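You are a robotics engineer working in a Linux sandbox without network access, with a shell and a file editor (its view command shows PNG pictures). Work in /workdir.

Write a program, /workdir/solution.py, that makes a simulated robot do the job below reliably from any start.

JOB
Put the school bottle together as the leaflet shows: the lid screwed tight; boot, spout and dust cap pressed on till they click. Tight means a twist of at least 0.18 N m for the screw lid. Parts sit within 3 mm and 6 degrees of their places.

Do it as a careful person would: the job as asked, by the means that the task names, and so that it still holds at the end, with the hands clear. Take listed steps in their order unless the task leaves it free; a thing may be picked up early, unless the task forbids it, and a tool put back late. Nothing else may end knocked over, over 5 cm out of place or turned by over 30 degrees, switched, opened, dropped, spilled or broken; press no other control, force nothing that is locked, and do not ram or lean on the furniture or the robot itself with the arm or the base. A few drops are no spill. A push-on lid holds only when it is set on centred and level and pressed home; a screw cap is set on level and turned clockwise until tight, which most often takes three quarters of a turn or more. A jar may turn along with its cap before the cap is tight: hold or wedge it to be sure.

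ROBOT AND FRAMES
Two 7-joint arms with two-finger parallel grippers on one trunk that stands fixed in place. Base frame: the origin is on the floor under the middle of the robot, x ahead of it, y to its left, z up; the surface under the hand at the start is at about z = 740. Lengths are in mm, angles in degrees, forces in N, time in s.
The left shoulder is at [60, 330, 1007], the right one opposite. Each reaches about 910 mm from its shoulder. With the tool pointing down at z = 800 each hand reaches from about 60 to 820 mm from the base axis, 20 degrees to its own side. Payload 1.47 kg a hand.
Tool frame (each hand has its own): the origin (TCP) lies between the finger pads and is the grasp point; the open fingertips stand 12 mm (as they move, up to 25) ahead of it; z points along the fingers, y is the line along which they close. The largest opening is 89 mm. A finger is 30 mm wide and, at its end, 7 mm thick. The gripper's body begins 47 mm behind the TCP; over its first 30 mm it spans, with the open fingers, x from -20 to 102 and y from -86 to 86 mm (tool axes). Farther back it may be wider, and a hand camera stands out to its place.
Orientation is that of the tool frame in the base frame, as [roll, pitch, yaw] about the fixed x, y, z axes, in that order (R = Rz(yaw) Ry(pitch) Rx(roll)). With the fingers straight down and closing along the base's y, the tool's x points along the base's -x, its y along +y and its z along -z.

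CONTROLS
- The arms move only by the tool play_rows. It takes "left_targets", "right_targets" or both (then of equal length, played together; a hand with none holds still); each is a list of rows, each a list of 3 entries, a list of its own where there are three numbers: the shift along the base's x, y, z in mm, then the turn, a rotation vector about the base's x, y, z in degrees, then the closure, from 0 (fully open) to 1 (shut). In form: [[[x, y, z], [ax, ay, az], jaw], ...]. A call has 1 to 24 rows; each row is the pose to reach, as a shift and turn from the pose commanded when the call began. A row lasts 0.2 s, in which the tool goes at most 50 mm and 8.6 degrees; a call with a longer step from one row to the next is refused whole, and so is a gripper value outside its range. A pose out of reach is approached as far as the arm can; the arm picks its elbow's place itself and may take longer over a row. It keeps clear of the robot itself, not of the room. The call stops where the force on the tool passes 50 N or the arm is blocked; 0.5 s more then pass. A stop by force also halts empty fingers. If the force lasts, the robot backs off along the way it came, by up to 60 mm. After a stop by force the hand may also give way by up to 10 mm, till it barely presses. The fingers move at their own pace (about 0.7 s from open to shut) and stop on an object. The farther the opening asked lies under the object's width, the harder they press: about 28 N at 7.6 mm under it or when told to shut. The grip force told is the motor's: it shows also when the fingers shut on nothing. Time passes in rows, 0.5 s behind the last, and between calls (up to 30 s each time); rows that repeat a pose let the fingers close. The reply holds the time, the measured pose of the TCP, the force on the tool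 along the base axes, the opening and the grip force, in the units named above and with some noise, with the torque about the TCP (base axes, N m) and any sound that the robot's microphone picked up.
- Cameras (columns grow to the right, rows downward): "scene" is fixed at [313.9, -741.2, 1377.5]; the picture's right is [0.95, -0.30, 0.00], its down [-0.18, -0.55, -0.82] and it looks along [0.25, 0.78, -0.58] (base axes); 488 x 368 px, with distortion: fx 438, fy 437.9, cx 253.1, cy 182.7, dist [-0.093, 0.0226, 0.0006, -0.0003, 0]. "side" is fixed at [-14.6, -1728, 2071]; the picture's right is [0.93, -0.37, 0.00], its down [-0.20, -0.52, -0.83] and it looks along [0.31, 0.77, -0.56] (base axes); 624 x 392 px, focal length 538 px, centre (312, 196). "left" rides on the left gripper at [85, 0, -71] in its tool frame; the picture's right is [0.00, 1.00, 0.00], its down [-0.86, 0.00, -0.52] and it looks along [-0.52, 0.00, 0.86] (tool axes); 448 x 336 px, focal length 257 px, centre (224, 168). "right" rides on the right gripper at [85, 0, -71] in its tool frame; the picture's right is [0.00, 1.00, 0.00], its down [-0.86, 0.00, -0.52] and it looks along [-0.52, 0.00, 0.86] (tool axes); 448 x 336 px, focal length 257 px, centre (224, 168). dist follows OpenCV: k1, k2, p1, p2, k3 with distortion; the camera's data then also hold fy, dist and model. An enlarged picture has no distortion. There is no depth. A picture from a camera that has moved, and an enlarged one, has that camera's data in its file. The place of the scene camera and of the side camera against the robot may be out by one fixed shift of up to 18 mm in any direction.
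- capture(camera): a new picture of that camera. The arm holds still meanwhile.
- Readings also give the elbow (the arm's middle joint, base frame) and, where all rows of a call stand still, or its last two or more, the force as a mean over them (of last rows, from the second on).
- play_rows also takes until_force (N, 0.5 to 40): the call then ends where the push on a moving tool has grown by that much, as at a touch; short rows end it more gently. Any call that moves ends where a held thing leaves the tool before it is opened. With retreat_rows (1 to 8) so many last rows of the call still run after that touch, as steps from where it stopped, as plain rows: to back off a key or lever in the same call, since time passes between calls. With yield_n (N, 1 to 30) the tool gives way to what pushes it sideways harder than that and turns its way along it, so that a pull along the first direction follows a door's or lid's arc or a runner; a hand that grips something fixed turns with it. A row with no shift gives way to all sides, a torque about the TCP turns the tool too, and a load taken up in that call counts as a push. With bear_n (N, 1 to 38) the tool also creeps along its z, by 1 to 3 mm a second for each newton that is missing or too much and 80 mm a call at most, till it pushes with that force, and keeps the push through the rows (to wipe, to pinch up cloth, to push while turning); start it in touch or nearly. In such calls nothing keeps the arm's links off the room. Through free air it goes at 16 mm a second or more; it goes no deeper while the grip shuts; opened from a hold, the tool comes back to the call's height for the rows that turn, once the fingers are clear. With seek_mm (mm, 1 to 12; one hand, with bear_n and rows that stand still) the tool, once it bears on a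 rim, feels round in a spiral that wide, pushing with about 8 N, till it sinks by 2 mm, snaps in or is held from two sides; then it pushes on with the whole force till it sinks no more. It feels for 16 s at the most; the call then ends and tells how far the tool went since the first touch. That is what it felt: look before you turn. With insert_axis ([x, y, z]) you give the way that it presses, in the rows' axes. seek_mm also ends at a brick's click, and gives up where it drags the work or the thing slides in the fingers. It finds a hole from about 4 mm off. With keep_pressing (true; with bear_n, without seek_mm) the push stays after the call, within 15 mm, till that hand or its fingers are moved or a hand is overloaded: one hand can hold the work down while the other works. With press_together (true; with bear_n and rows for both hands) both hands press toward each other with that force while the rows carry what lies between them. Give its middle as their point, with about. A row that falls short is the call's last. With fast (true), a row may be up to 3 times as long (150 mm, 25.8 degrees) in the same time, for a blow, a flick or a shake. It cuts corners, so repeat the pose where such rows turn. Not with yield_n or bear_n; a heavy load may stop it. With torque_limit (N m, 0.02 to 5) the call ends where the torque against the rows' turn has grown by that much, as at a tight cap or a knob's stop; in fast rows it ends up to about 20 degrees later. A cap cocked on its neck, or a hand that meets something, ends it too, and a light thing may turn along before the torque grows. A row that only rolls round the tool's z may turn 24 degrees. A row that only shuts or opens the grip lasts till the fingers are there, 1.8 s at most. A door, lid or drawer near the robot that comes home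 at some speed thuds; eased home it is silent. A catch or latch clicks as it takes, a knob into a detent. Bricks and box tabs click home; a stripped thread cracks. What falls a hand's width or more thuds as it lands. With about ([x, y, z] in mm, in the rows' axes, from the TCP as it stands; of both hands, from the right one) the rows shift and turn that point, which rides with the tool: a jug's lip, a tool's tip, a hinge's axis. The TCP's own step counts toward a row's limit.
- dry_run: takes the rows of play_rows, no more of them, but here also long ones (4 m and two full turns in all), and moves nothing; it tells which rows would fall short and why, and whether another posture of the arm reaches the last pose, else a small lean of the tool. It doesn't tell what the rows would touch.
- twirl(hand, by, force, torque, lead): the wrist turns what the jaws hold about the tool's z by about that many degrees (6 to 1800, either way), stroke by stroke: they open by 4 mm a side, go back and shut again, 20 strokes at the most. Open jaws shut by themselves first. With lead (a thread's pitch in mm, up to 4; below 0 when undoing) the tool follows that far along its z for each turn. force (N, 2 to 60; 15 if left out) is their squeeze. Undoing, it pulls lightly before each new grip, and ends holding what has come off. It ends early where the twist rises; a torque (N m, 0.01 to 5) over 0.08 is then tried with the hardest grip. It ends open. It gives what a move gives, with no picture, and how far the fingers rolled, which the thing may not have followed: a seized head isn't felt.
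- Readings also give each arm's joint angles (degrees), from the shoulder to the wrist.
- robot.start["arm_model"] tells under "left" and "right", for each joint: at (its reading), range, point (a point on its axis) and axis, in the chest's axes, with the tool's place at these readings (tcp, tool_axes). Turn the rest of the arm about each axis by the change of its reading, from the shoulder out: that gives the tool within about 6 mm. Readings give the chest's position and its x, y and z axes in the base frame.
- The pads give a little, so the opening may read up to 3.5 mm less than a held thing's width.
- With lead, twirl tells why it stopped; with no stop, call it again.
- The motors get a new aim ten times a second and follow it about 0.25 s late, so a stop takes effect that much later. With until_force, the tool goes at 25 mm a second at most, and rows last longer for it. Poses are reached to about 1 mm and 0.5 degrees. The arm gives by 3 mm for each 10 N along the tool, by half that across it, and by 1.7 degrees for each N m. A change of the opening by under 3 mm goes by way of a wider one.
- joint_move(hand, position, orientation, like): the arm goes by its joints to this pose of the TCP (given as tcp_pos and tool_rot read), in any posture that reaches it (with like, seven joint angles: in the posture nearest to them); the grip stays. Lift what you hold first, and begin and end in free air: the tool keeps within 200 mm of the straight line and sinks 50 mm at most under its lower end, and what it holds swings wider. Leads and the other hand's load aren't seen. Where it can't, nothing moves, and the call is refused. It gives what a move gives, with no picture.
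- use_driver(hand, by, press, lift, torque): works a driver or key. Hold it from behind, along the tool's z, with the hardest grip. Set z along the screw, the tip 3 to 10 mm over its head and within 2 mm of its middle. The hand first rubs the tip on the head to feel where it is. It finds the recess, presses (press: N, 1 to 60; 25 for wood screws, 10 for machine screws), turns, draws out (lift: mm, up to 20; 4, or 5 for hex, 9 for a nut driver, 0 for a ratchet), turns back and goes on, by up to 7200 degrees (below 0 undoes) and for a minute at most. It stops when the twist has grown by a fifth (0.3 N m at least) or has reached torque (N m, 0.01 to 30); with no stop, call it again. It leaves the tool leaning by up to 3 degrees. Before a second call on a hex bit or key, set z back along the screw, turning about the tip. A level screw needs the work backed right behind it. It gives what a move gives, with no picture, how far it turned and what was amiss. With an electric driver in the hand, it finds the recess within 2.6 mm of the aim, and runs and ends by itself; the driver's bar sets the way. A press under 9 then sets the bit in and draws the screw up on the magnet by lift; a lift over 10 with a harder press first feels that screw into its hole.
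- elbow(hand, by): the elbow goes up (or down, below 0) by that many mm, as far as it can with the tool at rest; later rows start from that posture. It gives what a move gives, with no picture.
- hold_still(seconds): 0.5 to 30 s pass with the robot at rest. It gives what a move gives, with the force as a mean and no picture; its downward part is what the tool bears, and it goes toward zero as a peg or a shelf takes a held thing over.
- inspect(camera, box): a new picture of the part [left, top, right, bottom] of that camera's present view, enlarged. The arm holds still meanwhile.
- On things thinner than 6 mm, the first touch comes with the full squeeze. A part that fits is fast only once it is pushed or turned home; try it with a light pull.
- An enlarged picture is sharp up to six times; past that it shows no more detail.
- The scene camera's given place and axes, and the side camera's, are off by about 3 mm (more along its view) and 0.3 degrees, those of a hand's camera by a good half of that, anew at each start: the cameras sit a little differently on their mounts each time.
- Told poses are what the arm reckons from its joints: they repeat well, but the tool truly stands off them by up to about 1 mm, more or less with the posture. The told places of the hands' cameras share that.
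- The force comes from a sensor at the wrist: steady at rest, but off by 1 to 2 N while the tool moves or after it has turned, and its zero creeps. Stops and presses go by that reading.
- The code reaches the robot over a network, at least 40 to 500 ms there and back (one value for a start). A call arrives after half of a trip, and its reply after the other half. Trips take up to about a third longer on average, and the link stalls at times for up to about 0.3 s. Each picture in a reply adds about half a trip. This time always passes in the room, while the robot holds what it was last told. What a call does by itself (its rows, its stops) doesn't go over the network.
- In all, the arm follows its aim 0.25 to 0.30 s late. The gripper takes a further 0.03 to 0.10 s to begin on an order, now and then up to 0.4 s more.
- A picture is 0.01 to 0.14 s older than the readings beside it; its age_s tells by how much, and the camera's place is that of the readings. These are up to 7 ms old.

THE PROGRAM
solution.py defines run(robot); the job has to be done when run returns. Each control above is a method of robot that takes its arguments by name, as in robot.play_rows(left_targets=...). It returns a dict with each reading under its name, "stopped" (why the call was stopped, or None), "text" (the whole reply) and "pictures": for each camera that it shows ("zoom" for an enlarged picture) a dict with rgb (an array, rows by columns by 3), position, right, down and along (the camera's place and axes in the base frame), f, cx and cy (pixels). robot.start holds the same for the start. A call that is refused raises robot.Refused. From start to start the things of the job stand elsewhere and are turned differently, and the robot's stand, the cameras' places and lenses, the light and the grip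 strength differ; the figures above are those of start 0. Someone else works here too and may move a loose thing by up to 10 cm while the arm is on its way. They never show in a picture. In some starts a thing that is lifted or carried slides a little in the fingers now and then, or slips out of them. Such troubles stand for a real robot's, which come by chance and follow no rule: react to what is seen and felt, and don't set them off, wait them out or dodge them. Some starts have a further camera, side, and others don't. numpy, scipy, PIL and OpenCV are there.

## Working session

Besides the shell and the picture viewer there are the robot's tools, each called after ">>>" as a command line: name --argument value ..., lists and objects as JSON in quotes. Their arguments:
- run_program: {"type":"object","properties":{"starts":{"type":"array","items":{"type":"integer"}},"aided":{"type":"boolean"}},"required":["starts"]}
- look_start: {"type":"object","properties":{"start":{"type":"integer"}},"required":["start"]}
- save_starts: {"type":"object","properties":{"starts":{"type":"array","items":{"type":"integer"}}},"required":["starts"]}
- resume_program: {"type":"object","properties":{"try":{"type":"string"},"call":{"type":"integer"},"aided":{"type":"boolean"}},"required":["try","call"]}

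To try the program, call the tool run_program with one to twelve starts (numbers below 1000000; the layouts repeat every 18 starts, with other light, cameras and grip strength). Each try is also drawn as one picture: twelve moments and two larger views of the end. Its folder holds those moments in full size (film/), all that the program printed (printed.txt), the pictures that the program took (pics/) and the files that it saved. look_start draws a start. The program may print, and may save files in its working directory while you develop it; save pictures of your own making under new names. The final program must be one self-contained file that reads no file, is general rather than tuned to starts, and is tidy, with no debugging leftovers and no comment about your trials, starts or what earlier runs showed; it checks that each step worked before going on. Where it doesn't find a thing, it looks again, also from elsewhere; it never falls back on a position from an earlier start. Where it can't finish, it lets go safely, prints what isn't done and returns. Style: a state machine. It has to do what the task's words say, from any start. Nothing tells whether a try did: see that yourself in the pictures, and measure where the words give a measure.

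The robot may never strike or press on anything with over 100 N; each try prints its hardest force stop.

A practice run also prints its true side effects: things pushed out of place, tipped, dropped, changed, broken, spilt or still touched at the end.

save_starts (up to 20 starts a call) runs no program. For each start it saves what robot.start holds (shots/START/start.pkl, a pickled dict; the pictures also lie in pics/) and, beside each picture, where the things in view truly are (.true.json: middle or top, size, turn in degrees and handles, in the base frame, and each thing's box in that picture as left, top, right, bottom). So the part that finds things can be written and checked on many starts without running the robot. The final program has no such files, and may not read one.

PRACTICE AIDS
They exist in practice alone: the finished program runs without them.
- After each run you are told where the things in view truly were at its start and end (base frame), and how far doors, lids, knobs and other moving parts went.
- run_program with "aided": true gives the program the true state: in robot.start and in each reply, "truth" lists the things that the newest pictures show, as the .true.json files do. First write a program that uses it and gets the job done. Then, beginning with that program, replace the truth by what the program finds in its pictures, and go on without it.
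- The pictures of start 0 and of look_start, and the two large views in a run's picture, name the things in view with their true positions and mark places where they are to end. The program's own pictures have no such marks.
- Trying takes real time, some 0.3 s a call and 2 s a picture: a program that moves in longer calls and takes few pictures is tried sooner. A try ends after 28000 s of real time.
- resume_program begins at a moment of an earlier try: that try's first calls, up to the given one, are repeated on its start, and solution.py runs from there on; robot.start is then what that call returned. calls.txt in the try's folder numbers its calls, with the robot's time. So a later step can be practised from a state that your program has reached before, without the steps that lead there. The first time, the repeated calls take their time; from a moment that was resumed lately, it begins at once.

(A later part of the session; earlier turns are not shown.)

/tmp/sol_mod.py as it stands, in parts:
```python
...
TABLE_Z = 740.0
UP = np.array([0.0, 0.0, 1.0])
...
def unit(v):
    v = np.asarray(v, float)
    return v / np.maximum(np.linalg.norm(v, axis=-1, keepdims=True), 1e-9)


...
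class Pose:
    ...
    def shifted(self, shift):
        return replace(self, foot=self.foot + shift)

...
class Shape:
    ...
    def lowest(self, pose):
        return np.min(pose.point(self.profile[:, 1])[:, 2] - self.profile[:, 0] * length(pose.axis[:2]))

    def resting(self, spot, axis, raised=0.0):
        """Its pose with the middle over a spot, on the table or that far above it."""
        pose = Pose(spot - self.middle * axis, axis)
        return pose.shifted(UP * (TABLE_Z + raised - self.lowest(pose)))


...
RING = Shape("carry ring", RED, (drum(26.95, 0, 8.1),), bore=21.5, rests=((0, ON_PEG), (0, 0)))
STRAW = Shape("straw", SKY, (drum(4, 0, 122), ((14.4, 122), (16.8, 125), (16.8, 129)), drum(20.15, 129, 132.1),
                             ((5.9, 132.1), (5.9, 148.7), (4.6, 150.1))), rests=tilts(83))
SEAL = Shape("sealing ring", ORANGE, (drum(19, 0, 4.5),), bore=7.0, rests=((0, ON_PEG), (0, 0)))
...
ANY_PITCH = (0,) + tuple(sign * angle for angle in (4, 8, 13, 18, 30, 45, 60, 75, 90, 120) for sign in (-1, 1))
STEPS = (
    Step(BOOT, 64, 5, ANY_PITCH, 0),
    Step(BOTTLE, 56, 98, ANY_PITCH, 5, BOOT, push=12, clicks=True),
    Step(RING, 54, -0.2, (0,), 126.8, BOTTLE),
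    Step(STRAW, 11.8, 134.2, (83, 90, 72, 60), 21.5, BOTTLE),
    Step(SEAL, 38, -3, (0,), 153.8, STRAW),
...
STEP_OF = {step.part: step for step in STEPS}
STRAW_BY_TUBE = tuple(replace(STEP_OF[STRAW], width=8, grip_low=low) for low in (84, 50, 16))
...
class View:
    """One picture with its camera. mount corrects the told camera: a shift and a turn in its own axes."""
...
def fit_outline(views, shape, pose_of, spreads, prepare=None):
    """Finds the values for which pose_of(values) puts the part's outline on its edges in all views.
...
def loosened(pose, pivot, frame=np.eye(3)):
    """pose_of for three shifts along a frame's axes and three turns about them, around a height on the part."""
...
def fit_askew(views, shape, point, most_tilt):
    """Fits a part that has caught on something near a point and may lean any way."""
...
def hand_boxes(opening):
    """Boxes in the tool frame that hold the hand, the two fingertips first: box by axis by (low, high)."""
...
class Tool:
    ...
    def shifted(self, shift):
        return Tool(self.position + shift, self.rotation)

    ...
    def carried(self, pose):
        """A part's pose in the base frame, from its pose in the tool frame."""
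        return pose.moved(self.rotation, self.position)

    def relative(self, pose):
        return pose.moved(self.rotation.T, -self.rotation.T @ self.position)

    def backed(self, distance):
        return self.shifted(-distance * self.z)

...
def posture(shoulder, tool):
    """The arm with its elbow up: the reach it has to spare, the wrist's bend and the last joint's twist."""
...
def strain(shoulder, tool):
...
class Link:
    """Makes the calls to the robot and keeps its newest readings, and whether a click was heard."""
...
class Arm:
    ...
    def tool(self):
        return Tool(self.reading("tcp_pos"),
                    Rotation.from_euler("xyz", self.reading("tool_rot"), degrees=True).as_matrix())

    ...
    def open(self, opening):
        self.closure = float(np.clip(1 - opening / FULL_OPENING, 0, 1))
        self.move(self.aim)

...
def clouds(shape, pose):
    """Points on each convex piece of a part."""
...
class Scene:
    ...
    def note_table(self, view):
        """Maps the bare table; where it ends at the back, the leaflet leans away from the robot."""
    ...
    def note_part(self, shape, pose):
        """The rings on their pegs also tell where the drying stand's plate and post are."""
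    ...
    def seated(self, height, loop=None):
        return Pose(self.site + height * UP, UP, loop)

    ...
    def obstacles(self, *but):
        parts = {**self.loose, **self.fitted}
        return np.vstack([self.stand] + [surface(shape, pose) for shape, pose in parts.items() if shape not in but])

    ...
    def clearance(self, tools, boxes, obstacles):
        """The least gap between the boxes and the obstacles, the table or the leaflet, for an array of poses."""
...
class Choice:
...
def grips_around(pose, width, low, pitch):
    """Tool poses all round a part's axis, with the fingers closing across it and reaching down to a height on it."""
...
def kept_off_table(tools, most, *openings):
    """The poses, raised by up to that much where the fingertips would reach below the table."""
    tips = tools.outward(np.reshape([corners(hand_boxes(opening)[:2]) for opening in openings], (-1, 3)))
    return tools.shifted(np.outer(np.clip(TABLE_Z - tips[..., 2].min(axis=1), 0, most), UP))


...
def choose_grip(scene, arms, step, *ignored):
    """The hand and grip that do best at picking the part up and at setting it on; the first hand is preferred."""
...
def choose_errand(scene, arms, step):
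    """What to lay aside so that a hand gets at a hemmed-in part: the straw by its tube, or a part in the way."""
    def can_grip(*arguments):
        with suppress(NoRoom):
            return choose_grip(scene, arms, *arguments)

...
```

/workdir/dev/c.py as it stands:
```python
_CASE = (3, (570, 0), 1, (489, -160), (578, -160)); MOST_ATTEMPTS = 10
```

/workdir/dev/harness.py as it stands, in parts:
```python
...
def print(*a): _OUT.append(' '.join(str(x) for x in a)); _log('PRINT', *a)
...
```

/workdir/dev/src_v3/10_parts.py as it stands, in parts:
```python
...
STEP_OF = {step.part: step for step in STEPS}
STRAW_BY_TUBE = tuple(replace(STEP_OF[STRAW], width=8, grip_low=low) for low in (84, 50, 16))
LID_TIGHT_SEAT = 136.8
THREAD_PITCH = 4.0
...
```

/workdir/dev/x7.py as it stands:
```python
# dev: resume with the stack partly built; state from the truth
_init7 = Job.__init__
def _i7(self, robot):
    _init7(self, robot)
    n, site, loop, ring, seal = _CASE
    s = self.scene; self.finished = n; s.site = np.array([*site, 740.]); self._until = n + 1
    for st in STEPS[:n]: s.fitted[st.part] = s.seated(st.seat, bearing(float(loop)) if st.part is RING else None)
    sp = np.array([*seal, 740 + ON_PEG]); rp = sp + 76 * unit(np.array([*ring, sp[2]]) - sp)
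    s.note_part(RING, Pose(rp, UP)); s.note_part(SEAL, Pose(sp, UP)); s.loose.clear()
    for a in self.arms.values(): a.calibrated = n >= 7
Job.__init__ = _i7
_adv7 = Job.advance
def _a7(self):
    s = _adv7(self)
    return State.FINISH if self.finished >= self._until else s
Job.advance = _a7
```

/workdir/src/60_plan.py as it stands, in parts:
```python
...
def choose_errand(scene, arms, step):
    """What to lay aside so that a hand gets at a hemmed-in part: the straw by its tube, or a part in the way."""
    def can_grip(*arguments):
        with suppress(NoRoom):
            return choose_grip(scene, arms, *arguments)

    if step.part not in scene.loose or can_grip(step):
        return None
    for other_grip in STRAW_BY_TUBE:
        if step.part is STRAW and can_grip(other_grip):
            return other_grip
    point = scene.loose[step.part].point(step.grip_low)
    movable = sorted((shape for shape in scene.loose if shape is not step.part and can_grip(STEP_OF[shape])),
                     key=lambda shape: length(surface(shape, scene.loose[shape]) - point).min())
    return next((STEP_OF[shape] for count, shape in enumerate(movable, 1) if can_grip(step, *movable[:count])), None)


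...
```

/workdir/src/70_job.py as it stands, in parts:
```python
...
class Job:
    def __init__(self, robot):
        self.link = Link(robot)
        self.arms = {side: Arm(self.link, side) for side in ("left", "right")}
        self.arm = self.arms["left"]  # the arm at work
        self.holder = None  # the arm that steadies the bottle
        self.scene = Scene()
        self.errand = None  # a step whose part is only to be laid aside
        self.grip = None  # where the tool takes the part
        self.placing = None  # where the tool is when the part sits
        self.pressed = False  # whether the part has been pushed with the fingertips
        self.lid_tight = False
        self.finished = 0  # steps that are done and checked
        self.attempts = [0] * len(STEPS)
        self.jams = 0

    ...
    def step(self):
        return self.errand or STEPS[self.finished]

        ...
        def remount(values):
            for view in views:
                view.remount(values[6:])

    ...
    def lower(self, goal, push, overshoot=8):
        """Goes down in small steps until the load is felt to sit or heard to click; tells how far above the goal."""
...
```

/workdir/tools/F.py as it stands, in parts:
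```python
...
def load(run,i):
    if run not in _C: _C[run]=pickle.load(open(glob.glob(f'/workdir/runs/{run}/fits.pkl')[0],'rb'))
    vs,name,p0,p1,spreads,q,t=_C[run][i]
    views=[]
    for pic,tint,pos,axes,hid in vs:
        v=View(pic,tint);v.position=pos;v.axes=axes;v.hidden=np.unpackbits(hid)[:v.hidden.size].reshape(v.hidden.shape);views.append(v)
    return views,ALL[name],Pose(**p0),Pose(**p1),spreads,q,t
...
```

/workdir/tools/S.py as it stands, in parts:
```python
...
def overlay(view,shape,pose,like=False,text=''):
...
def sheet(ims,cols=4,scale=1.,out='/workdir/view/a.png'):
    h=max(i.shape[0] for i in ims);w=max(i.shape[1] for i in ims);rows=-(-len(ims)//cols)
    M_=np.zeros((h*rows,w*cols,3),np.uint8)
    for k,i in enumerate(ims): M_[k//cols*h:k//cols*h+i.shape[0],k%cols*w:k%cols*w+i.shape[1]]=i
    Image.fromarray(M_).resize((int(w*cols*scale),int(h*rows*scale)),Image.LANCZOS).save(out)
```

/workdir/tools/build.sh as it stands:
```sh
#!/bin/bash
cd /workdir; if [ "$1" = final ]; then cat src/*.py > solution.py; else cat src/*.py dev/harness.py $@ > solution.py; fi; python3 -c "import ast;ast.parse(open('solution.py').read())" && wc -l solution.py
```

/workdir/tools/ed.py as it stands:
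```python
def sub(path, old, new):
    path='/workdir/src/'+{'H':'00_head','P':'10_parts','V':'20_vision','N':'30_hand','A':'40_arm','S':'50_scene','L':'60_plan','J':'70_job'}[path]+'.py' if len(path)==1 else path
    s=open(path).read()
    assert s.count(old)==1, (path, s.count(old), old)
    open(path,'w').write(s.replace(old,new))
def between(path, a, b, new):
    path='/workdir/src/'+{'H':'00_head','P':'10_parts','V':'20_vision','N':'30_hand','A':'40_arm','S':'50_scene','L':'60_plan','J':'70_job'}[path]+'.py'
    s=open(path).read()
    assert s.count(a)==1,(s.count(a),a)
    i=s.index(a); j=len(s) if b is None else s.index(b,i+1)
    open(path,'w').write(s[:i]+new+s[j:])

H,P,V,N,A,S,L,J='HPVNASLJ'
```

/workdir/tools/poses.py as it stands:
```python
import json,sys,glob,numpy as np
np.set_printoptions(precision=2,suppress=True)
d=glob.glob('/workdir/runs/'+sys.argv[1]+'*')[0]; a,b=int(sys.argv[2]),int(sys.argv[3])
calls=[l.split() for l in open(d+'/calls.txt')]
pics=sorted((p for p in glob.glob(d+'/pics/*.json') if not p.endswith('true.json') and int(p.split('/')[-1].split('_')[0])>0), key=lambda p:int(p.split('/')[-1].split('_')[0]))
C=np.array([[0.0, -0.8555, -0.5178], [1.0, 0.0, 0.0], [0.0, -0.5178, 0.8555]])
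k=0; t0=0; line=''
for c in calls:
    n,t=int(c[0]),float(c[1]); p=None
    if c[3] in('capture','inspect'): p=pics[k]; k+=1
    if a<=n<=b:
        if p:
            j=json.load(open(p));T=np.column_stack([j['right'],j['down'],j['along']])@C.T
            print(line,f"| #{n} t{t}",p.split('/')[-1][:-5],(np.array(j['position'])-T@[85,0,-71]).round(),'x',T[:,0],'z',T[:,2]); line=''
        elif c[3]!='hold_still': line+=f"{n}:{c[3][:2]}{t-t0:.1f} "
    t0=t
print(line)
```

>>> run_program --starts '[248,249,250,251,252,253,254,255,256,257,258,259]'

```text
start 248: the program ran to its end; ended at 688 s after 452 calls; force stops 0; side effects: none; picture: runs/057_start248/film.png
truly, at the start (base frame, mm): bottle boot middle [426.0, 133.0, 753.0], turned 48.0 degrees; carry ring middle [561.0, -117.0, 762.0], turned 144.0 degrees; drinking straw middle [673.0, -242.0, 753.0], turned 83.0 degrees; sealing ring middle [633.0, -169.0, 760.0], turned 54.0 degrees; school bottle middle [497.0, 37.0, 813.0], turned -103.0 degrees; screw lid middle [409.0, -119.0, 761.0], turned -119.0 degrees; drinking spout middle [700.0, 38.0, 755.0], turned -90.0 degrees; dust cap middle [634.0, 138.0, 764.0], turned -25.0 degrees; plait tassel middle [723.0, 322.0, 754.0], turned -90.0 degrees; moon ornament middle [716.0, 400.0, 750.0], turned -90.0 degrees; jewellery tray middle [763.0, 355.0, 745.0], turned -90.0 degrees; large head jewel middle [803.0, 315.0, 750.0], turned -90.0 degrees; drying stand middle [629.0, -166.0, 770.0], turned -126.0 degrees; medium medallion middle [808.0, 400.0, 750.0], turned -90.0 degrees
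truly, at the end (base frame, mm): bottle boot middle [427.0, 133.0, 753.0], turned 46.0 degrees; carry ring middle [413.0, 136.0, 871.0], turned 167.0 degrees; drinking straw middle [427.0, 133.0, 837.0], turned -168.0 degrees; sealing ring middle [427.0, 133.0, 896.0], turned 173.0 degrees; school bottle middle [427.0, 133.0, 818.0], turned 55.0 degrees; screw lid middle [427.0, 133.0, 897.0], turned 86.0 degrees; drinking spout middle [427.0, 133.0, 924.0], turned 160.0 degrees; dust cap middle [427.0, 133.0, 926.0], turned -35.0 degrees
The lid bears 0.39 N m.
The bottle is put together.

start 249: the program ran to its end; ended at 707 s after 566 calls; force stops 0; side effects: none; picture: runs/057_start249/film.png
truly, at the start (base frame, mm): bottle boot middle [415.0, -25.0, 753.0], turned -71.0 degrees; carry ring middle [449.0, -178.0, 762.0], turned -180.0 degrees; drinking straw middle [496.0, -280.0, 753.0], turned -34.0 degrees; sealing ring middle [538.0, -178.0, 760.0], turned 90.0 degrees; school bottle middle [586.0, -45.0, 813.0], turned 72.0 degrees; screw lid middle [425.0, 90.0, 761.0], turned -118.0 degrees; drinking spout middle [488.0, -44.0, 755.0], turned -81.0 degrees; dust cap middle [604.0, 40.0, 764.0], turned 72.0 degrees; drying stand middle [533.0, -178.0, 770.0], turned -90.0 degrees; plait tassel middle [723.0, 322.0, 754.0], turned -90.0 degrees
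truly, at the end (base frame, mm): bottle boot middle [517.0, 122.0, 753.0], turned -85.0 degrees; carry ring middle [503.0, 121.0, 871.0], turned -174.0 degrees; drinking straw middle [517.0, 122.0, 837.0], turned -179.0 degrees; sealing ring middle [516.0, 122.0, 896.0], turned -174.0 degrees; school bottle middle [517.0, 122.0, 818.0], turned 179.0 degrees; screw lid middle [517.0, 122.0, 897.0], turned -159.0 degrees; drinking spout middle [517.0, 122.0, 924.0], turned -11.0 degrees; dust cap middle [517.0, 122.0, 926.0], turned 83.0 degrees
SET_ON: the lid stops 10 mm above its place
SET_ON: something keeps the right hand off its aim
SCREW: the lid bears only 0.13 N m
The lid bears 0.36 N m.
The bottle is put together.

start 250: the program ran to its end; ended at 660 s after 500 calls; force stops 0; side effects: none; picture: runs/057_start250/film.png
truly, at the start (base frame, mm): bottle boot middle [446.0, 261.0, 753.0], turned -93.0 degrees; carry ring middle [424.0, -67.0, 762.0], turned 177.0 degrees; drinking straw middle [550.0, 156.0, 753.0], turned 30.0 degrees; sealing ring middle [513.0, -72.0, 760.0], turned 87.0 degrees; school bottle middle [688.0, 250.0, 813.0], turned 60.0 degrees; screw lid middle [420.0, 80.0, 761.0], turned -91.0 degrees; drinking spout middle [547.0, 9.0, 755.0], turned 119.0 degrees; dust cap middle [677.0, 113.0, 764.0], turned 126.0 degrees; drying stand middle [508.0, -72.0, 770.0], turned -93.0 degrees; plait tassel middle [673.0, 472.0, 754.0], turned -90.0 degrees; moon ornament middle [666.0, 550.0, 750.0], turned -90.0 degrees; jewellery tray middle [713.0, 505.0, 745.0], turned -90.0 degrees; large head jewel middle [753.0, 465.0, 750.0], turned -90.0 degrees; medium medallion middle [758.0, 550.0, 750.0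], turned -90.0 degrees; bottle leaflet middle [846.0, 57.0, 873.0], turned -90.0 degrees
truly, at the end (base frame, mm): bottle boot middle [380.0, 179.0, 753.0], turned -65.0 degrees; carry ring middle [367.0, 176.0, 871.0], turned -165.0 degrees; drinking straw middle [380.0, 179.0, 837.0], turned -148.0 degrees; sealing ring middle [380.0, 179.0, 896.0], turned -166.0 degrees; school bottle middle [380.0, 179.0, 818.0], turned 166.0 degrees; screw lid middle [380.0, 179.0, 897.0], turned -156.0 degrees; drinking spout middle [380.0, 179.0, 924.0], turned -41.0 degrees; dust cap middle [380.0, 179.0, 926.0], turned 56.0 degrees; heat knob middle [488.0, -610.0, 749.0], turned -40.0 degrees; clear cover middle [638.0, -535.0, 793.0], turned -90.0 degrees
The lid bears 0.27 N m.
The bottle is put together.

start 251: the program ran to its end; ended at 692 s after 531 calls; force stops 0; side effects: none; picture: runs/057_start251/film.png
truly, at the start (base frame, mm): bottle boot middle [617.0, -61.0, 753.0], turned 3.0 degrees; carry ring middle [489.0, -160.0, 762.0], turned -180.0 degrees; drinking straw middle [485.0, -268.0, 753.0], turned 117.0 degrees; sealing ring middle [578.0, -160.0, 760.0], turned 90.0 degrees; school bottle middle [683.0, 84.0, 813.0], turned -14.0 degrees; screw lid middle [446.0, 32.0, 761.0], turned -40.0 degrees; drinking spout middle [391.0, 173.0, 755.0], turned -26.0 degrees; dust cap middle [539.0, 97.0, 764.0], turned 74.0 degrees; drying stand middle [573.0, -160.0, 770.0], turned -90.0 degrees
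truly, at the end (base frame, mm): bottle boot middle [411.0, -79.0, 753.0], turned 103.0 degrees; carry ring middle [397.0, -81.0, 871.0], turned -172.0 degrees; drinking straw middle [411.0, -79.0, 836.0], turned 64.0 degrees; sealing ring middle [411.0, -79.0, 896.0], turned -52.0 degrees; school bottle middle [410.0, -79.0, 818.0], turned -25.0 degrees; screw lid middle [410.0, -79.0, 897.0], turned -65.0 degrees; drinking spout middle [410.0, -79.0, 924.0], turned -127.0 degrees; dust cap middle [410.0, -79.0, 926.0], turned 34.0 degrees
CALIBRATE: the views of the dust cap do not agree
The lid bears 0.37 N m.
The bottle is put together.

start 252: the program ran to its end; ended at 658 s after 453 calls; force stops 0; side effects: none; picture: runs/057_start252/film.png
truly, at the start (base frame, mm): bottle boot middle [509.0, -117.0, 753.0], turned 25.0 degrees; carry ring middle [499.0, -258.0, 762.0], turned -168.0 degrees; drinking straw middle [706.0, -287.0, 753.0], turned 151.0 degrees; sealing ring middle [586.0, -240.0, 760.0], turned 102.0 degrees; school bottle middle [470.0, 7.0, 813.0], turned 119.0 degrees; screw lid middle [651.0, -23.0, 761.0], turned 154.0 degrees; drinking spout middle [733.0, 138.0, 755.0], turned 54.0 degrees; dust cap middle [593.0, 103.0, 764.0], turned -29.0 degrees; drying stand middle [582.0, -241.0, 770.0], turned -78.0 degrees
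truly, at the end (base frame, mm): bottle boot middle [505.0, -121.0, 753.0], turned 10.0 degrees; carry ring middle [519.0, -125.0, 871.0], turned -15.0 degrees; drinking straw middle [506.0, -122.0, 837.0], turned 158.0 degrees; sealing ring middle [506.0, -121.0, 896.0], turned -132.0 degrees; school bottle middle [505.0, -121.0, 818.0], turned 84.0 degrees; screw lid middle [505.0, -121.0, 897.0], turned -1.0 degrees; drinking spout middle [505.0, -121.0, 924.0], turned -16.0 degrees; dust cap middle [505.0, -121.0, 926.0], turned -59.0 degrees
The lid bears 0.34 N m.
The bottle is put together.

start 253: the program ran to its end; ended at 708 s after 487 calls; force stops 0; side effects: none; picture: runs/057_start253/film.png
truly, at the start (base frame, mm): bottle boot middle [642.0, 37.0, 753.0], turned 27.0 degrees; carry ring middle [538.0, -63.0, 762.0], turned 164.0 degrees; drinking straw middle [414.0, -16.0, 753.0], turned 170.0 degrees; sealing ring middle [624.0, -87.0, 760.0], turned 74.0 degrees; school bottle middle [607.0, 143.0, 813.0], turned 6.0 degrees; screw lid middle [499.0, 142.0, 761.0], turned -14.0 degrees; drinking spout middle [385.0, 245.0, 755.0], turned 141.0 degrees; dust cap middle [545.0, 258.0, 764.0], turned -87.0 degrees; drying stand middle [619.0, -86.0, 770.0], turned -106.0 degrees
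truly, at the end (base frame, mm): bottle boot middle [452.0, -133.0, 753.0], turned -138.0 degrees; carry ring middle [466.0, -131.0, 871.0], turned 10.0 degrees; drinking straw middle [452.0, -133.0, 837.0], turned 33.0 degrees; sealing ring middle [452.0, -133.0, 896.0], turned 20.0 degrees; school bottle middle [452.0, -133.0, 818.0], turned -78.0 degrees; screw lid middle [452.0, -133.0, 897.0], turned 130.0 degrees; drinking spout middle [452.0, -133.0, 924.0], turned -9.0 degrees; dust cap middle [452.0, -133.0, 926.0], turned -146.0 degrees
The lid bears 0.43 N m.
The bottle is put together.

start 254: the program ran to its end; ended at 687 s after 421 calls; force stops 0; side effects: none; picture: runs/057_start254/film.png
truly, at the start (base frame, mm): bottle boot middle [490.0, 66.0, 753.0], turned -67.0 degrees; carry ring middle [400.0, -262.0, 762.0], turned 169.0 degrees; drinking straw middle [706.0, 0.0, 753.0], turned 22.0 degrees; sealing ring middle [487.0, -280.0, 760.0], turned 79.0 degrees; school bottle middle [444.0, -108.0, 813.0], turned 134.0 degrees; screw lid middle [600.0, 28.0, 761.0], turned 132.0 degrees; drinking spout middle [743.0, 108.0, 755.0], turned 179.0 degrees; dust cap middle [612.0, -113.0, 764.0], turned -155.0 degrees; drying stand middle [483.0, -279.0, 770.0], turned -101.0 degrees; plait tassel middle [723.0, 272.0, 754.0], turned -90.0 degrees; moon ornament middle [716.0, 350.0, 750.0], turned -90.0 degrees; jewellery tray middle [763.0, 305.0, 745.0], turned -90.0 degrees; bottle leaflet middle [890.0, -90.0, 873.0], turned -94.0 degrees; large head jewel middle [803.0, 265.0, 750.0], turned -90.0 degrees; medium medallion middle [808.0, 350.0, 750.0], turned -90.0 degrees
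truly, at the end (base frame, mm): bottle boot middle [491.0, 65.0, 753.0], turned -66.0 degrees; carry ring middle [391.0, -264.0, 758.0], turned 159.0 degrees; drinking straw middle [706.0, 0.0, 753.0], turned 22.0 degrees; sealing ring middle [487.0, -280.0, 760.0], turned 79.0 degrees; school bottle middle [491.0, 65.0, 818.0], turned -108.0 degrees; screw lid middle [600.0, 28.0, 761.0], turned 132.0 degrees; drinking spout middle [743.0, 108.0, 755.0], turned 179.0 degrees; dust cap middle [612.0, -113.0, 764.0], turned -155.0 degrees; drying stand middle [483.0, -279.0, 770.0], turned -101.0 degrees
GRASP: stopped in row 5 (right hand): the held thing left the tool
PLAN: no hand finds room or reach for the carry ring
MOVE_STACK: there is no better place for the bottle
PLAN: no hand finds room or reach for the carry ring
MOVE_STACK: there is no better place for the bottle
PLAN: no hand finds room or reach for the carry ring
MOVE_STACK: the bottle's body is not seen where it was
PLAN: no hand finds room or reach for the carry ring
MOVE_STACK: there is no better place for the bottle
PLAN: no hand finds room or reach for the carry ring
MOVE_STACK: there is no better place for the bottle
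PLAN: no hand finds room or reach for the carry ring
MOVE_STACK: there is no better place for the bottle
PLAN: no hand finds room or reach for the carry ring
MOVE_STACK: the bottle's body is not seen where it was
Not done: carry ring, straw, sealing ring, lid, spout, dust cap.

start 255: the program ran to its end; ended at 648 s after 446 calls; force stops 0; side effects: none; picture: runs/057_start255/film.png
truly, at the start (base frame, mm): bottle boot middle [488.0, 103.0, 753.0], turned -91.0 degrees; carry ring middle [489.0, -260.0, 762.0], turned -180.0 degrees; drinking straw middle [481.0, -351.0, 753.0], turned -81.0 degrees; sealing ring middle [578.0, -260.0, 760.0], turned 90.0 degrees; school bottle middle [606.0, -63.0, 813.0], turned 45.0 degrees; screw lid middle [585.0, 34.0, 761.0], turned 174.0 degrees; drinking spout middle [470.0, -110.0, 755.0], turned 7.0 degrees; dust cap middle [555.0, -148.0, 764.0], turned 178.0 degrees; drying stand middle [573.0, -260.0, 770.0], turned -90.0 degrees; plait tassel middle [723.0, 272.0, 754.0], turned -90.0 degrees
truly, at the end (base frame, mm): bottle boot middle [490.0, 102.0, 753.0], turned -91.0 degrees; carry ring middle [477.0, 101.0, 871.0], turned -175.0 degrees; drinking straw middle [490.0, 102.0, 837.0], turned 148.0 degrees; sealing ring middle [490.0, 102.0, 896.0], turned -165.0 degrees; school bottle middle [490.0, 102.0, 818.0], turned -136.0 degrees; screw lid middle [490.0, 102.0, 897.0], turned 103.0 degrees; drinking spout middle [490.0, 102.0, 924.0], turned 87.0 degrees; dust cap middle [490.0, 102.0, 926.0], turned -141.0 degrees
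The lid bears 0.49 N m.
The bottle is put together.

start 256: the program ran to its end; ended at 714 s after 494 calls; force stops 0; side effects: none; picture: runs/057_start256/film.png
truly, at the start (base frame, mm): bottle boot middle [472.0, -43.0, 753.0], turned 139.0 degrees; carry ring middle [407.0, -211.0, 762.0], turned -171.0 degrees; drinking straw middle [696.0, -98.0, 753.0], turned 158.0 degrees; sealing ring middle [495.0, -197.0, 760.0], turned 99.0 degrees; school bottle middle [752.0, -250.0, 813.0], turned -86.0 degrees; screw lid middle [638.0, 123.0, 761.0], turned -106.0 degrees; drinking spout middle [605.0, 8.0, 755.0], turned -143.0 degrees; dust cap middle [572.0, -66.0, 764.0], turned 174.0 degrees; drying stand middle [490.0, -197.0, 770.0], turned -81.0 degrees; bottle leaflet middle [914.0, -88.0, 873.0], turned -86.0 degrees; clear cover middle [688.0, -685.0, 793.0], turned -90.0 degrees; plait tassel middle [723.0, 322.0, 754.0], turned -90.0 degrees
truly, at the end (base frame, mm): bottle boot middle [470.0, -43.0, 753.0], turned 128.0 degrees; carry ring middle [455.0, -41.0, 871.0], turned 173.0 degrees; drinking straw middle [470.0, -43.0, 837.0], turned 149.0 degrees; sealing ring middle [469.0, -43.0, 896.0], turned 130.0 degrees; school bottle middle [470.0, -43.0, 818.0], turned -167.0 degrees; screw lid middle [470.0, -43.0, 897.0], turned -174.0 degrees; drinking spout middle [470.0, -43.0, 924.0], turned 40.0 degrees; dust cap middle [470.0, -43.0, 926.0], turned 44.0 degrees
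GRASP: the bottle has slipped
The lid bears 0.30 N m.
The bottle is put together.

start 257: the program ran to its end; ended at 671 s after 485 calls; force stops 0; side effects: none; picture: runs/057_start257/film.png
truly, at the start (base frame, mm): bottle boot middle [346.0, -198.0, 753.0], turned 107.0 degrees; carry ring middle [452.0, -179.0, 762.0], turned -180.0 degrees; drinking straw middle [339.0, -46.0, 751.0], turned 62.0 degrees; sealing ring middle [541.0, -178.0, 760.0], turned 90.0 degrees; school bottle middle [567.0, 171.0, 813.0], turned 177.0 degrees; screw lid middle [338.0, 63.0, 761.0], turned -39.0 degrees; drinking spout middle [587.0, -41.0, 755.0], turned -49.0 degrees; dust cap middle [413.0, 176.0, 764.0], turned -66.0 degrees; drying stand middle [536.0, -178.0, 770.0], turned -90.0 degrees; bottle leaflet middle [823.0, -12.0, 873.0], turned -87.0 degrees; plait tassel middle [673.0, 372.0, 754.0], turned -90.0 degrees
truly, at the end (base frame, mm): bottle boot middle [490.0, 46.0, 753.0], turned 176.0 degrees; carry ring middle [504.0, 45.0, 871.0], turned -7.0 degrees; drinking straw middle [490.0, 46.0, 837.0], turned -29.0 degrees; sealing ring middle [490.0, 46.0, 896.0], turned -177.0 degrees; school bottle middle [490.0, 46.0, 818.0], turned -50.0 degrees; screw lid middle [490.0, 46.0, 897.0], turned 93.0 degrees; drinking spout middle [490.0, 46.0, 924.0], turned 50.0 degrees; dust cap middle [490.0, 46.0, 926.0], turned -97.0 degrees
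The lid bears 0.33 N m.
The bottle is put together.

start 258: the program ran to its end; ended at 747 s after 500 calls; force stops 0; side effects: none; picture: runs/057_start258/film.png
truly, at the start (base frame, mm): bottle boot middle [439.0, 237.0, 753.0], turned 26.0 degrees; carry ring middle [450.0, -145.0, 762.0], turned -175.0 degrees; drinking straw middle [634.0, -119.0, 753.0], turned -130.0 degrees; sealing ring middle [539.0, -137.0, 760.0], turned 95.0 degrees; school bottle middle [433.0, 3.0, 813.0], turned 104.0 degrees; screw lid middle [718.0, 15.0, 761.0], turned 169.0 degrees; drinking spout middle [617.0, 116.0, 755.0], turned 74.0 degrees; dust cap middle [554.0, 87.0, 764.0], turned 176.0 degrees; drying stand middle [534.0, -137.0, 770.0], turned -85.0 degrees
truly, at the end (base frame, mm): bottle boot middle [440.0, 139.0, 753.0], turned 40.0 degrees; carry ring middle [426.0, 139.0, 871.0], turned 179.0 degrees; drinking straw middle [439.0, 139.0, 837.0], turned -38.0 degrees; sealing ring middle [439.0, 138.0, 896.0], turned -150.0 degrees; school bottle middle [440.0, 139.0, 818.0], turned -113.0 degrees; screw lid middle [440.0, 139.0, 897.0], turned -140.0 degrees; drinking spout middle [440.0, 139.0, 924.0], turned -95.0 degrees; dust cap middle [440.0, 139.0, 926.0], turned 176.0 degrees; heat knob middle [538.0, -660.0, 749.0], turned -40.0 degrees
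The lid bears 0.46 N m.
The bottle is put together.

start 259: the program ran to its end; ended at 695 s after 540 calls; force stops 0; side effects: none; picture: runs/057_start259/film.png
truly, at the start (base frame, mm): bottle boot middle [492.0, 42.0, 753.0], turned 83.0 degrees; carry ring middle [434.0, -107.0, 762.0], turned 174.0 degrees; drinking straw middle [608.0, 33.0, 753.0], turned -144.0 degrees; sealing ring middle [523.0, -116.0, 760.0], turned 84.0 degrees; school bottle middle [671.0, 237.0, 813.0], turned 154.0 degrees; screw lid middle [682.0, -73.0, 761.0], turned -71.0 degrees; drinking spout middle [531.0, 197.0, 755.0], turned 2.0 degrees; dust cap middle [361.0, 50.0, 764.0], turned -52.0 degrees; drying stand middle [518.0, -115.0, 770.0], turned -96.0 degrees; plait tassel middle [673.0, 422.0, 754.0], turned -90.0 degrees; moon ornament middle [666.0, 500.0, 750.0], turned -90.0 degrees; jewellery tray middle [713.0, 455.0, 745.0], turned -90.0 degrees; large head jewel middle [753.0, 415.0, 750.0], turned -90.0 degrees; medium medallion middle [758.0, 500.0, 750.0], turned -90.0 degrees
truly, at the end (base frame, mm): bottle boot middle [454.0, 110.0, 753.0], turned -84.0 degrees; carry ring middle [468.0, 111.0, 871.0], turned 5.0 degrees; drinking straw middle [454.0, 110.0, 837.0], turned 58.0 degrees; sealing ring middle [454.0, 111.0, 896.0], turned -175.0 degrees; school bottle middle [454.0, 110.0, 818.0], turned -76.0 degrees; screw lid middle [454.0, 110.0, 897.0], turned 176.0 degrees; drinking spout middle [454.0, 110.0, 924.0], turned -108.0 degrees; dust cap middle [454.0, 110.0, 926.0], turned 75.0 degrees
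CALIBRATE: the views of the dust cap do not agree
SET_ON: stopped in row 6 (right hand): the held thing left the tool
The lid bears 0.27 N m.
The bottle is put together.
```

```bash
cd /workdir; python3 tools/poses.py 057_start254 115 200 | sed 's/\([0-9]*:pl[0-9.]* \)\{8,\}/...many... /' | cut -c1-150
```

```text
115:pl1.3 116:pl1.1 117:pl1.9 118:pl1.1  | #120 t192.5 146_zoom [491.  65. 946.] x [0.5  0.87 0.  ] z [ 0.  0. -1.]
121:pl1.7  | #123 t195.9 150_zoom [446.  11. 945.] x [0.64 0.77 0.  ] z [ 0.  0. -1.]
124:pl1.9 125:pl2.5 126:pl1.3  | #128 t203.4 155_zoom [ 415. -266.  850.] x [ 0.98  0.18 -0.  ] z [-0.  0. -1.]
129:pl1.3 130:pl3.4  | #132 t209.8 160_zoom [ 415. -266.  785.] x [ 0.98  0.18 -0.  ] z [-0.  0. -1.]
...many...  | #143 t227.3 172_zoom [492.  64. 946.] x [ 0.77  0.64 -0.  ] z [ 0. -0. -1.]
144:pl1.7  | #146 t230.7 176_zoom [438.  19. 946.] x [ 0.77  0.64 -0.  ] z [ 0. -0. -1.]
147:pl4.5  | #149 t236.8 179_right [ 562.   29. 1041.] x [ 0.5  -0.87 -0.  ] z [ 0.  0. -1.]
 | #150 t237.4 180_zoom [ 562.   29. 1041.] x [ 0.5  -0.87 -0.  ] z [ 0.  0. -1.]
151:pl4.3 152:el1.2 153:pl1.1 154:pl3.5  | #156 t249.2 187_left [ 520.  232. 1100.] x [-0.01  1.    0.  ] z [ 0.  0. -1.]
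 | #157 t249.9 188_zoom [ 520.  232. 1100.] x [-0.01  1.    0.  ] z [ 0.  0. -1.]
 | #158 t250.7 189_zoom [ 520.  232. 1100.] x [-0.01  1.    0.  ] z [ 0.  0. -1.]
 | #159 t252.2 190_zoom [ 520.  232. 1100.] x [-0.01  1.    0.  ] z [ 0.  0. -1.]
 | #160 t253.4 191_zoom [ 520.  232. 1100.] x [-0.01  1.    0.  ] z [ 0.  0. -1.]
161:pl4.0 162:pl1.4 163:pl2.6  | #165 t263.1 197_right [ 521. -270. 1101.] x [-0. -1. -0.] z [ 0.  0. -1.]
 | #166 t263.7 198_zoom [ 521. -270. 1101.] x [-0. -1. -0.] z [ 0.  0. -1.]
 | #167 t264.6 199_zoom [ 521. -270. 1101.] x [-0. -1. -0.] z [ 0.  0. -1.]
168:pl2.4 169:pl1.3  | #171 t270.0 203_zoom [ 402. -269.  850.] x [ 0.64 -0.77  0.  ] z [ 0.  0. -1.]
172:pl4.3  | #174 t276.0 207_zoom [ 403. -269.  849.] x [0.34 0.94 0.  ] z [ 0. -0. -1.]
175:pl3.8 176:pl1.1 177:pl1.1 178:pl1.9 179:pl3.1  | #181 t288.7 214_right [ 440.  151. 1041.] x [-0.86  0.5  -0.  ] z [-0. -0. -1.]
 | #182 t289.3 216_zoom [ 440.  151. 1041.] x [-0.86  0.5  -0.  ] z [-0. -0. -1.]
 | #183 t289.9 217_zoom [ 440.  151. 1041.] x [-0.86  0.5  -0.  ] z [-0. -0. -1.]
184:pl5.2 185:el1.5 186:pl1.1 187:pl2.7  | #189 t302.1 223_left [ 520.  230. 1100.] x [-0.01  1.    0.  ] z [-0.  0. -1.]
 | #190 t302.8 224_zoom [ 520.  230. 1100.] x [-0.01  1.    0.  ] z [-0.  0. -1.]
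 | #191 t303.6 225_zoom [ 520.  230. 1100.] x [-0.01  1.    0.  ] z [-0.  0. -1.]
 | #192 t305.4 226_zoom [ 520.  230. 1100.] x [-0.01  1.    0.  ] z [-0.  0. -1.]
 | #193 t306.5 228_zoom [ 520.  230. 1100.] x [-0.01  1.    0.  ] z [-0.  0. -1.]
194:pl3.3 195:pl1.8 196:pl4.9  | #198 t318.2 233_right [ 520. -271. 1100.] x [ 0.01 -1.   -0.  ] z [-0.  0. -1.]
 | #199 t318.8 234_zoom [ 520. -271. 1100.] x [ 0.01 -1.   -0.  ] z [-0.  0. -1.]
 | #200 t319.4 235_zoom [ 520. -271. 1100.] x [ 0.01 -1.   -0.  ] z [-0.  0. -1.]
```

```bash
cd /workdir/tools; cat > t20.py <<'E'
from F import *
def pic(run,n,tint=None):
    p=json.load(open(f'/workdir/runs/{run}/pics/{n}.json'));p['rgb']=np.array(Image.open(f'/workdir/runs/{run}/pics/{n}.png').convert('RGB'));return View(p,tint)
run='057_start254'; w=pic(run,'197_right'); tint=w.tint
vs=[pic(run,n,tint) for n in ('203_zoom','207_zoom')]
f=fit_askew(vs,RING,np.array([402,-269,760.]),90); print(f.quality,f.pose,f.pose.tilt)
pickle.dump(vars(f.pose),open('/tmp/ring.pkl','wb'))
sheet([overlay(pic(run,'198_zoom',tint),RING,None)]+[overlay(v,RING,f.pose) for v in vs],3,1)
E
python3 t20.py
```

```text
0.5463917525773195 Pose(foot=array([ 405.13, -269.72,  759.18]), axis=array([-0.23, -0.14,  0.96]), loop=array([-0.86,  0.5 , -0.14])) 15.741894198839354
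```

View /workdir/view/a.png

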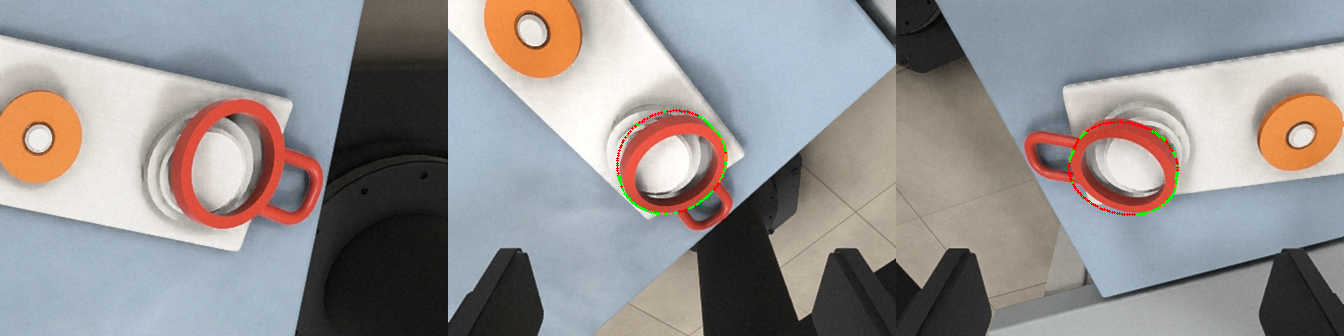

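```bash
cd /workdir/tools; cat > t21.py <<'E'
from F import *
def pic(run,n,tint=None):
    p=json.load(open(f'/workdir/runs/{run}/pics/{n}.json'));p['rgb']=np.array(Image.open(f'/workdir/runs/{run}/pics/{n}.png').convert('RGB'));return View(p,tint)
run='057_start254'; w=pic(run,'197_right'); tint=w.tint
vs=[pic(run,n,tint) for n in ('203_zoom','207_zoom')]
def rm(v):
    for x in vs: x.remount(v[6:])
p0=Pose(np.array([405,-269,759.]),unit([-.42,.1,.9]))
f=fit_outline(vs,RING,loosened(p0,0),(8,8,4,9,9,1,2,2,3,.2,.2,.3),prepare=rm); print(f.quality,f.pose,f.pose.tilt)
sc=Scene(); sc.note_table(w); sc.note_table(pic(run,'187_left'))
sc.note_part(RING,Pose(np.array([413.5,-265,757.4]),UP)); sc.note_part(SEAL,Pose(np.array([487,-280,757.4]),UP))
P=f.pose; sc.note_part(RING,P)
sc.site=np.array([491,65,740.])
for st in STEPS[:2]: sc.fitted[st.part]=sc.seated(st.seat)
class R: start=pickle.load(open(glob.glob('/workdir/shots/*/start.pkl')[0],'rb'))
L=Link(R); arms=[Arm(L,'left'),Arm(L,'right')]; a=arms[1]; st=STEP_OF[RING]
for hi in (0,3.3):
  for pitch in (0,-15,15,-30,30):
    t=kept_off_table(grips_around(P,st.width,st.grip_low+hi,pitch),4,st.width,st.opening)
    s=strain(a.shoulder,t); g=sc.clearance(t,hand_boxes(st.opening),np.vstack([sc.obstacles(RING),clouds(RING,P)[-1]]))
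    k=np.argsort(-g)[:4]
    print(hi,pitch,g[k],s[k],strain(a.shoulder,t.backed(70))[k],posture(a.shoulder,t)[1][k])
try:
    c=choose_grip(sc,arms,st); print(c.cost,c.arm.side,c.tool,c.tool.relative(P))
except NoRoom as e: print(e)
E
python3 t21.py
```

```text
0.8527397260273972 Pose(foot=array([ 404.94, -268.16,  759.59]), axis=array([-0.36, -0.11,  0.93]), loop=array([-0.9 ,  0.31, -0.31])) 21.866740327759295
0 0 [9.99 9.99 6.7  6.7 ] [1009.86 2014.69 1012.27 1009.86] [1008.99 1007.9  1007.9  1010.75] [8.89 8.89 8.89 8.89]
0 -15 [13.58 11.09 10.81  9.88] [2011.52 2011.8  2011.36 2013.47] [1008.41 1008.82 1007.18 1007.31] [17.76 18.19 17.22 11.99]
0 15 [13.58 11.09 10.81  9.88] [1005.61 1005.43 1005.84 1008.24] [   0.89    0.87    0.93 1007.31] [17.76 18.19 17.22 11.99]
0 -30 [14.49 14.07 12.79 10.47] [1007.25 1007.04 1007.48 1006.89] [1007.5  1006.9  1008.13 1006.34] [39.38 38.94 39.68 38.35]
0 30 [14.49 14.07 12.79 10.47] [0.24 0.28 0.21 0.33] [0. 0. 0. 0.] [39.38 38.94 39.68 38.35]
3.3 0 [10.71 10.71  9.95  9.95] [1009.64 2013.95 1011.69 1009.64] [1009.13 1007.38 1007.38 1011.26] [9.29 9.29 9.29 9.29]
3.3 -15 [16.21 14.28 12.23 11.96] [2011.38 2011.74 2011.12 2012.21] [1008.33 1008.63 1007.06 1007.28] [18.44 18.84 17.92 19.11]
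3.3 15 [16.21 14.28 12.23 11.96] [1005.34 1005.18 1005.55 1005.07] [0.77 0.76 0.81 0.77] [18.44 18.84 17.92 19.11]
3.3 -30 [16.21 15.87 14.91 13.15] [1007.24 1007.51 1007.   1007.79] [1007.51 1008.17 1006.9  1008.02] [39.92 40.2  39.48 40.34]
3.3 30 [16.21 15.87 14.91 13.15] [0.2  0.17 0.23 0.16] [0. 0. 0. 0.] [39.92 40.2  39.48 40.34]
no hand finds room or reach for the carry ring
```

```bash
cd /workdir/tools; cat > e.py <<'E'
from ed import *
sub(P,'''STRAW_BY_TUBE = tuple(replace(STEP_OF[STRAW], width=8, grip_low=low) for low in (84, 50, 16))
''','''
# Grips that do for laying a part aside, though not for setting it on: the straw by its tube, the rings at a slant.
MAKESHIFTS = (*(replace(STEP_OF[STRAW], width=8, grip_low=low) for low in (84, 50, 16)),
              *(replace(STEP_OF[ring], grip_low=-4.5, pitches=ANY_PITCH) for ring in (RING, SEAL)))

''')
sub(L,'''    for other_grip in STRAW_BY_TUBE:
        if step.part is STRAW and can_grip(other_grip):
            return other_grip
''','''    for makeshift in MAKESHIFTS:
        if makeshift.part is step.part and can_grip(makeshift):
            return makeshift
''')
sub(L,'hemmed-in part: the straw by its tube, or a part in the way.','hemmed-in part: that part itself, or one that is in the way.')
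sub(J,'''        arm = self.arm
        self.lower(resting, 1.5, overshoot=35)
        self.scene.note_part(arm.held, resting.carried(arm.in_hand))
''','''        arm, pose = self.arm, resting.carried(self.arm.in_hand)
        self.lower(resting, 1.5, overshoot=35)
        self.scene.note_part(arm.held, pose.shifted(UP * (TABLE_Z - arm.held.lowest(pose))))
''')
E
python3 e.py; cat >> t21.py <<'E'
e=choose_errand(sc,arms,st); c=choose_grip(sc,arms,e); print(c.cost,c.arm.side,c.tool,c.tool.relative(P))
E
python3 t21.py | tail -4; cd ..; sed -n 130,142p runs/057_start254/calls.txt; echo "_CASE = (2, (491, 65), 1, (414, -265), (487, -280)); MOST_ATTEMPTS = 10" > dev/c.py; tools/build.sh dev/c.py dev/x7.py
```

```text
no hand finds room or reach for the carry ring
16.577800265855004 right Tool(position=array([ 402.59, -269.49,  782.58]), rotation=array([[ 0.97,  0.2 , -0.15],
       [ 0.2 , -0.98,  0.01],
       [-0.14, -0.04, -0.99]])) Pose(foot=array([ 5.83,  0.  , 22.4 ]), axis=array([-0.5 , -0.  , -0.87]), loop=array([-0.76, -0.47,  0.44]))
130 208.1 s play_rows
131 209.4 s hold_still
132 209.8 s inspect
133 211.1 s play_rows
134 213.1 s play_rows
135 215.8 s play_rows
136 216.9 s play_rows
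137 218.6 s play_rows
138 219.7 s play_rows
139 221.6 s play_rows
140 222.9 s play_rows
141 225.6 s play_rows
142 226.9 s hold_still
1982 solution.py
```

>>> resume_program --try "057_start254" --call 150 --aided true

```text
start 254: the program ran to its end; ended at 541 s after 194 calls; force stops 0; side effects: none; picture: runs/058_start254/film.png
truly, at the start (base frame, mm): bottle boot middle [490.0, 66.0, 753.0], turned -67.0 degrees; carry ring middle [400.0, -262.0, 762.0], turned 169.0 degrees; drinking straw middle [706.0, 0.0, 753.0], turned 22.0 degrees; sealing ring middle [487.0, -280.0, 760.0], turned 79.0 degrees; school bottle middle [444.0, -108.0, 813.0], turned 134.0 degrees; screw lid middle [600.0, 28.0, 761.0], turned 132.0 degrees; drinking spout middle [743.0, 108.0, 755.0], turned 179.0 degrees; dust cap middle [612.0, -113.0, 764.0], turned -155.0 degrees; drying stand middle [483.0, -279.0, 770.0], turned -101.0 degrees; plait tassel middle [723.0, 272.0, 754.0], turned -90.0 degrees; moon ornament middle [716.0, 350.0, 750.0], turned -90.0 degrees; jewellery tray middle [763.0, 305.0, 745.0], turned -90.0 degrees; bottle leaflet middle [890.0, -90.0, 873.0], turned -94.0 degrees; large head jewel middle [803.0, 265.0, 750.0], turned -90.0 degrees; medium medallion middle [808.0, 350.0, 750.0], turned -90.0 degrees
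truly, at the end (base frame, mm): bottle boot middle [491.0, 65.0, 753.0], turned -66.0 degrees; carry ring middle [477.0, 65.0, 871.0], turned -180.0 degrees; drinking straw middle [706.0, 0.0, 753.0], turned 22.0 degrees; sealing ring middle [487.0, -280.0, 760.0], turned 79.0 degrees; school bottle middle [491.0, 65.0, 818.0], turned -108.0 degrees; screw lid middle [600.0, 28.0, 761.0], turned 132.0 degrees; drinking spout middle [743.0, 108.0, 755.0], turned 179.0 degrees; dust cap middle [612.0, -113.0, 764.0], turned -155.0 degrees; drying stand middle [483.0, -279.0, 770.0], turned -101.0 degrees
APPROACH: the carry ring is not seen where it was; PLAN: no hand finds room or reach for the carry ring; Not done: straw, sealing ring, lid, spout, dust cap.
```

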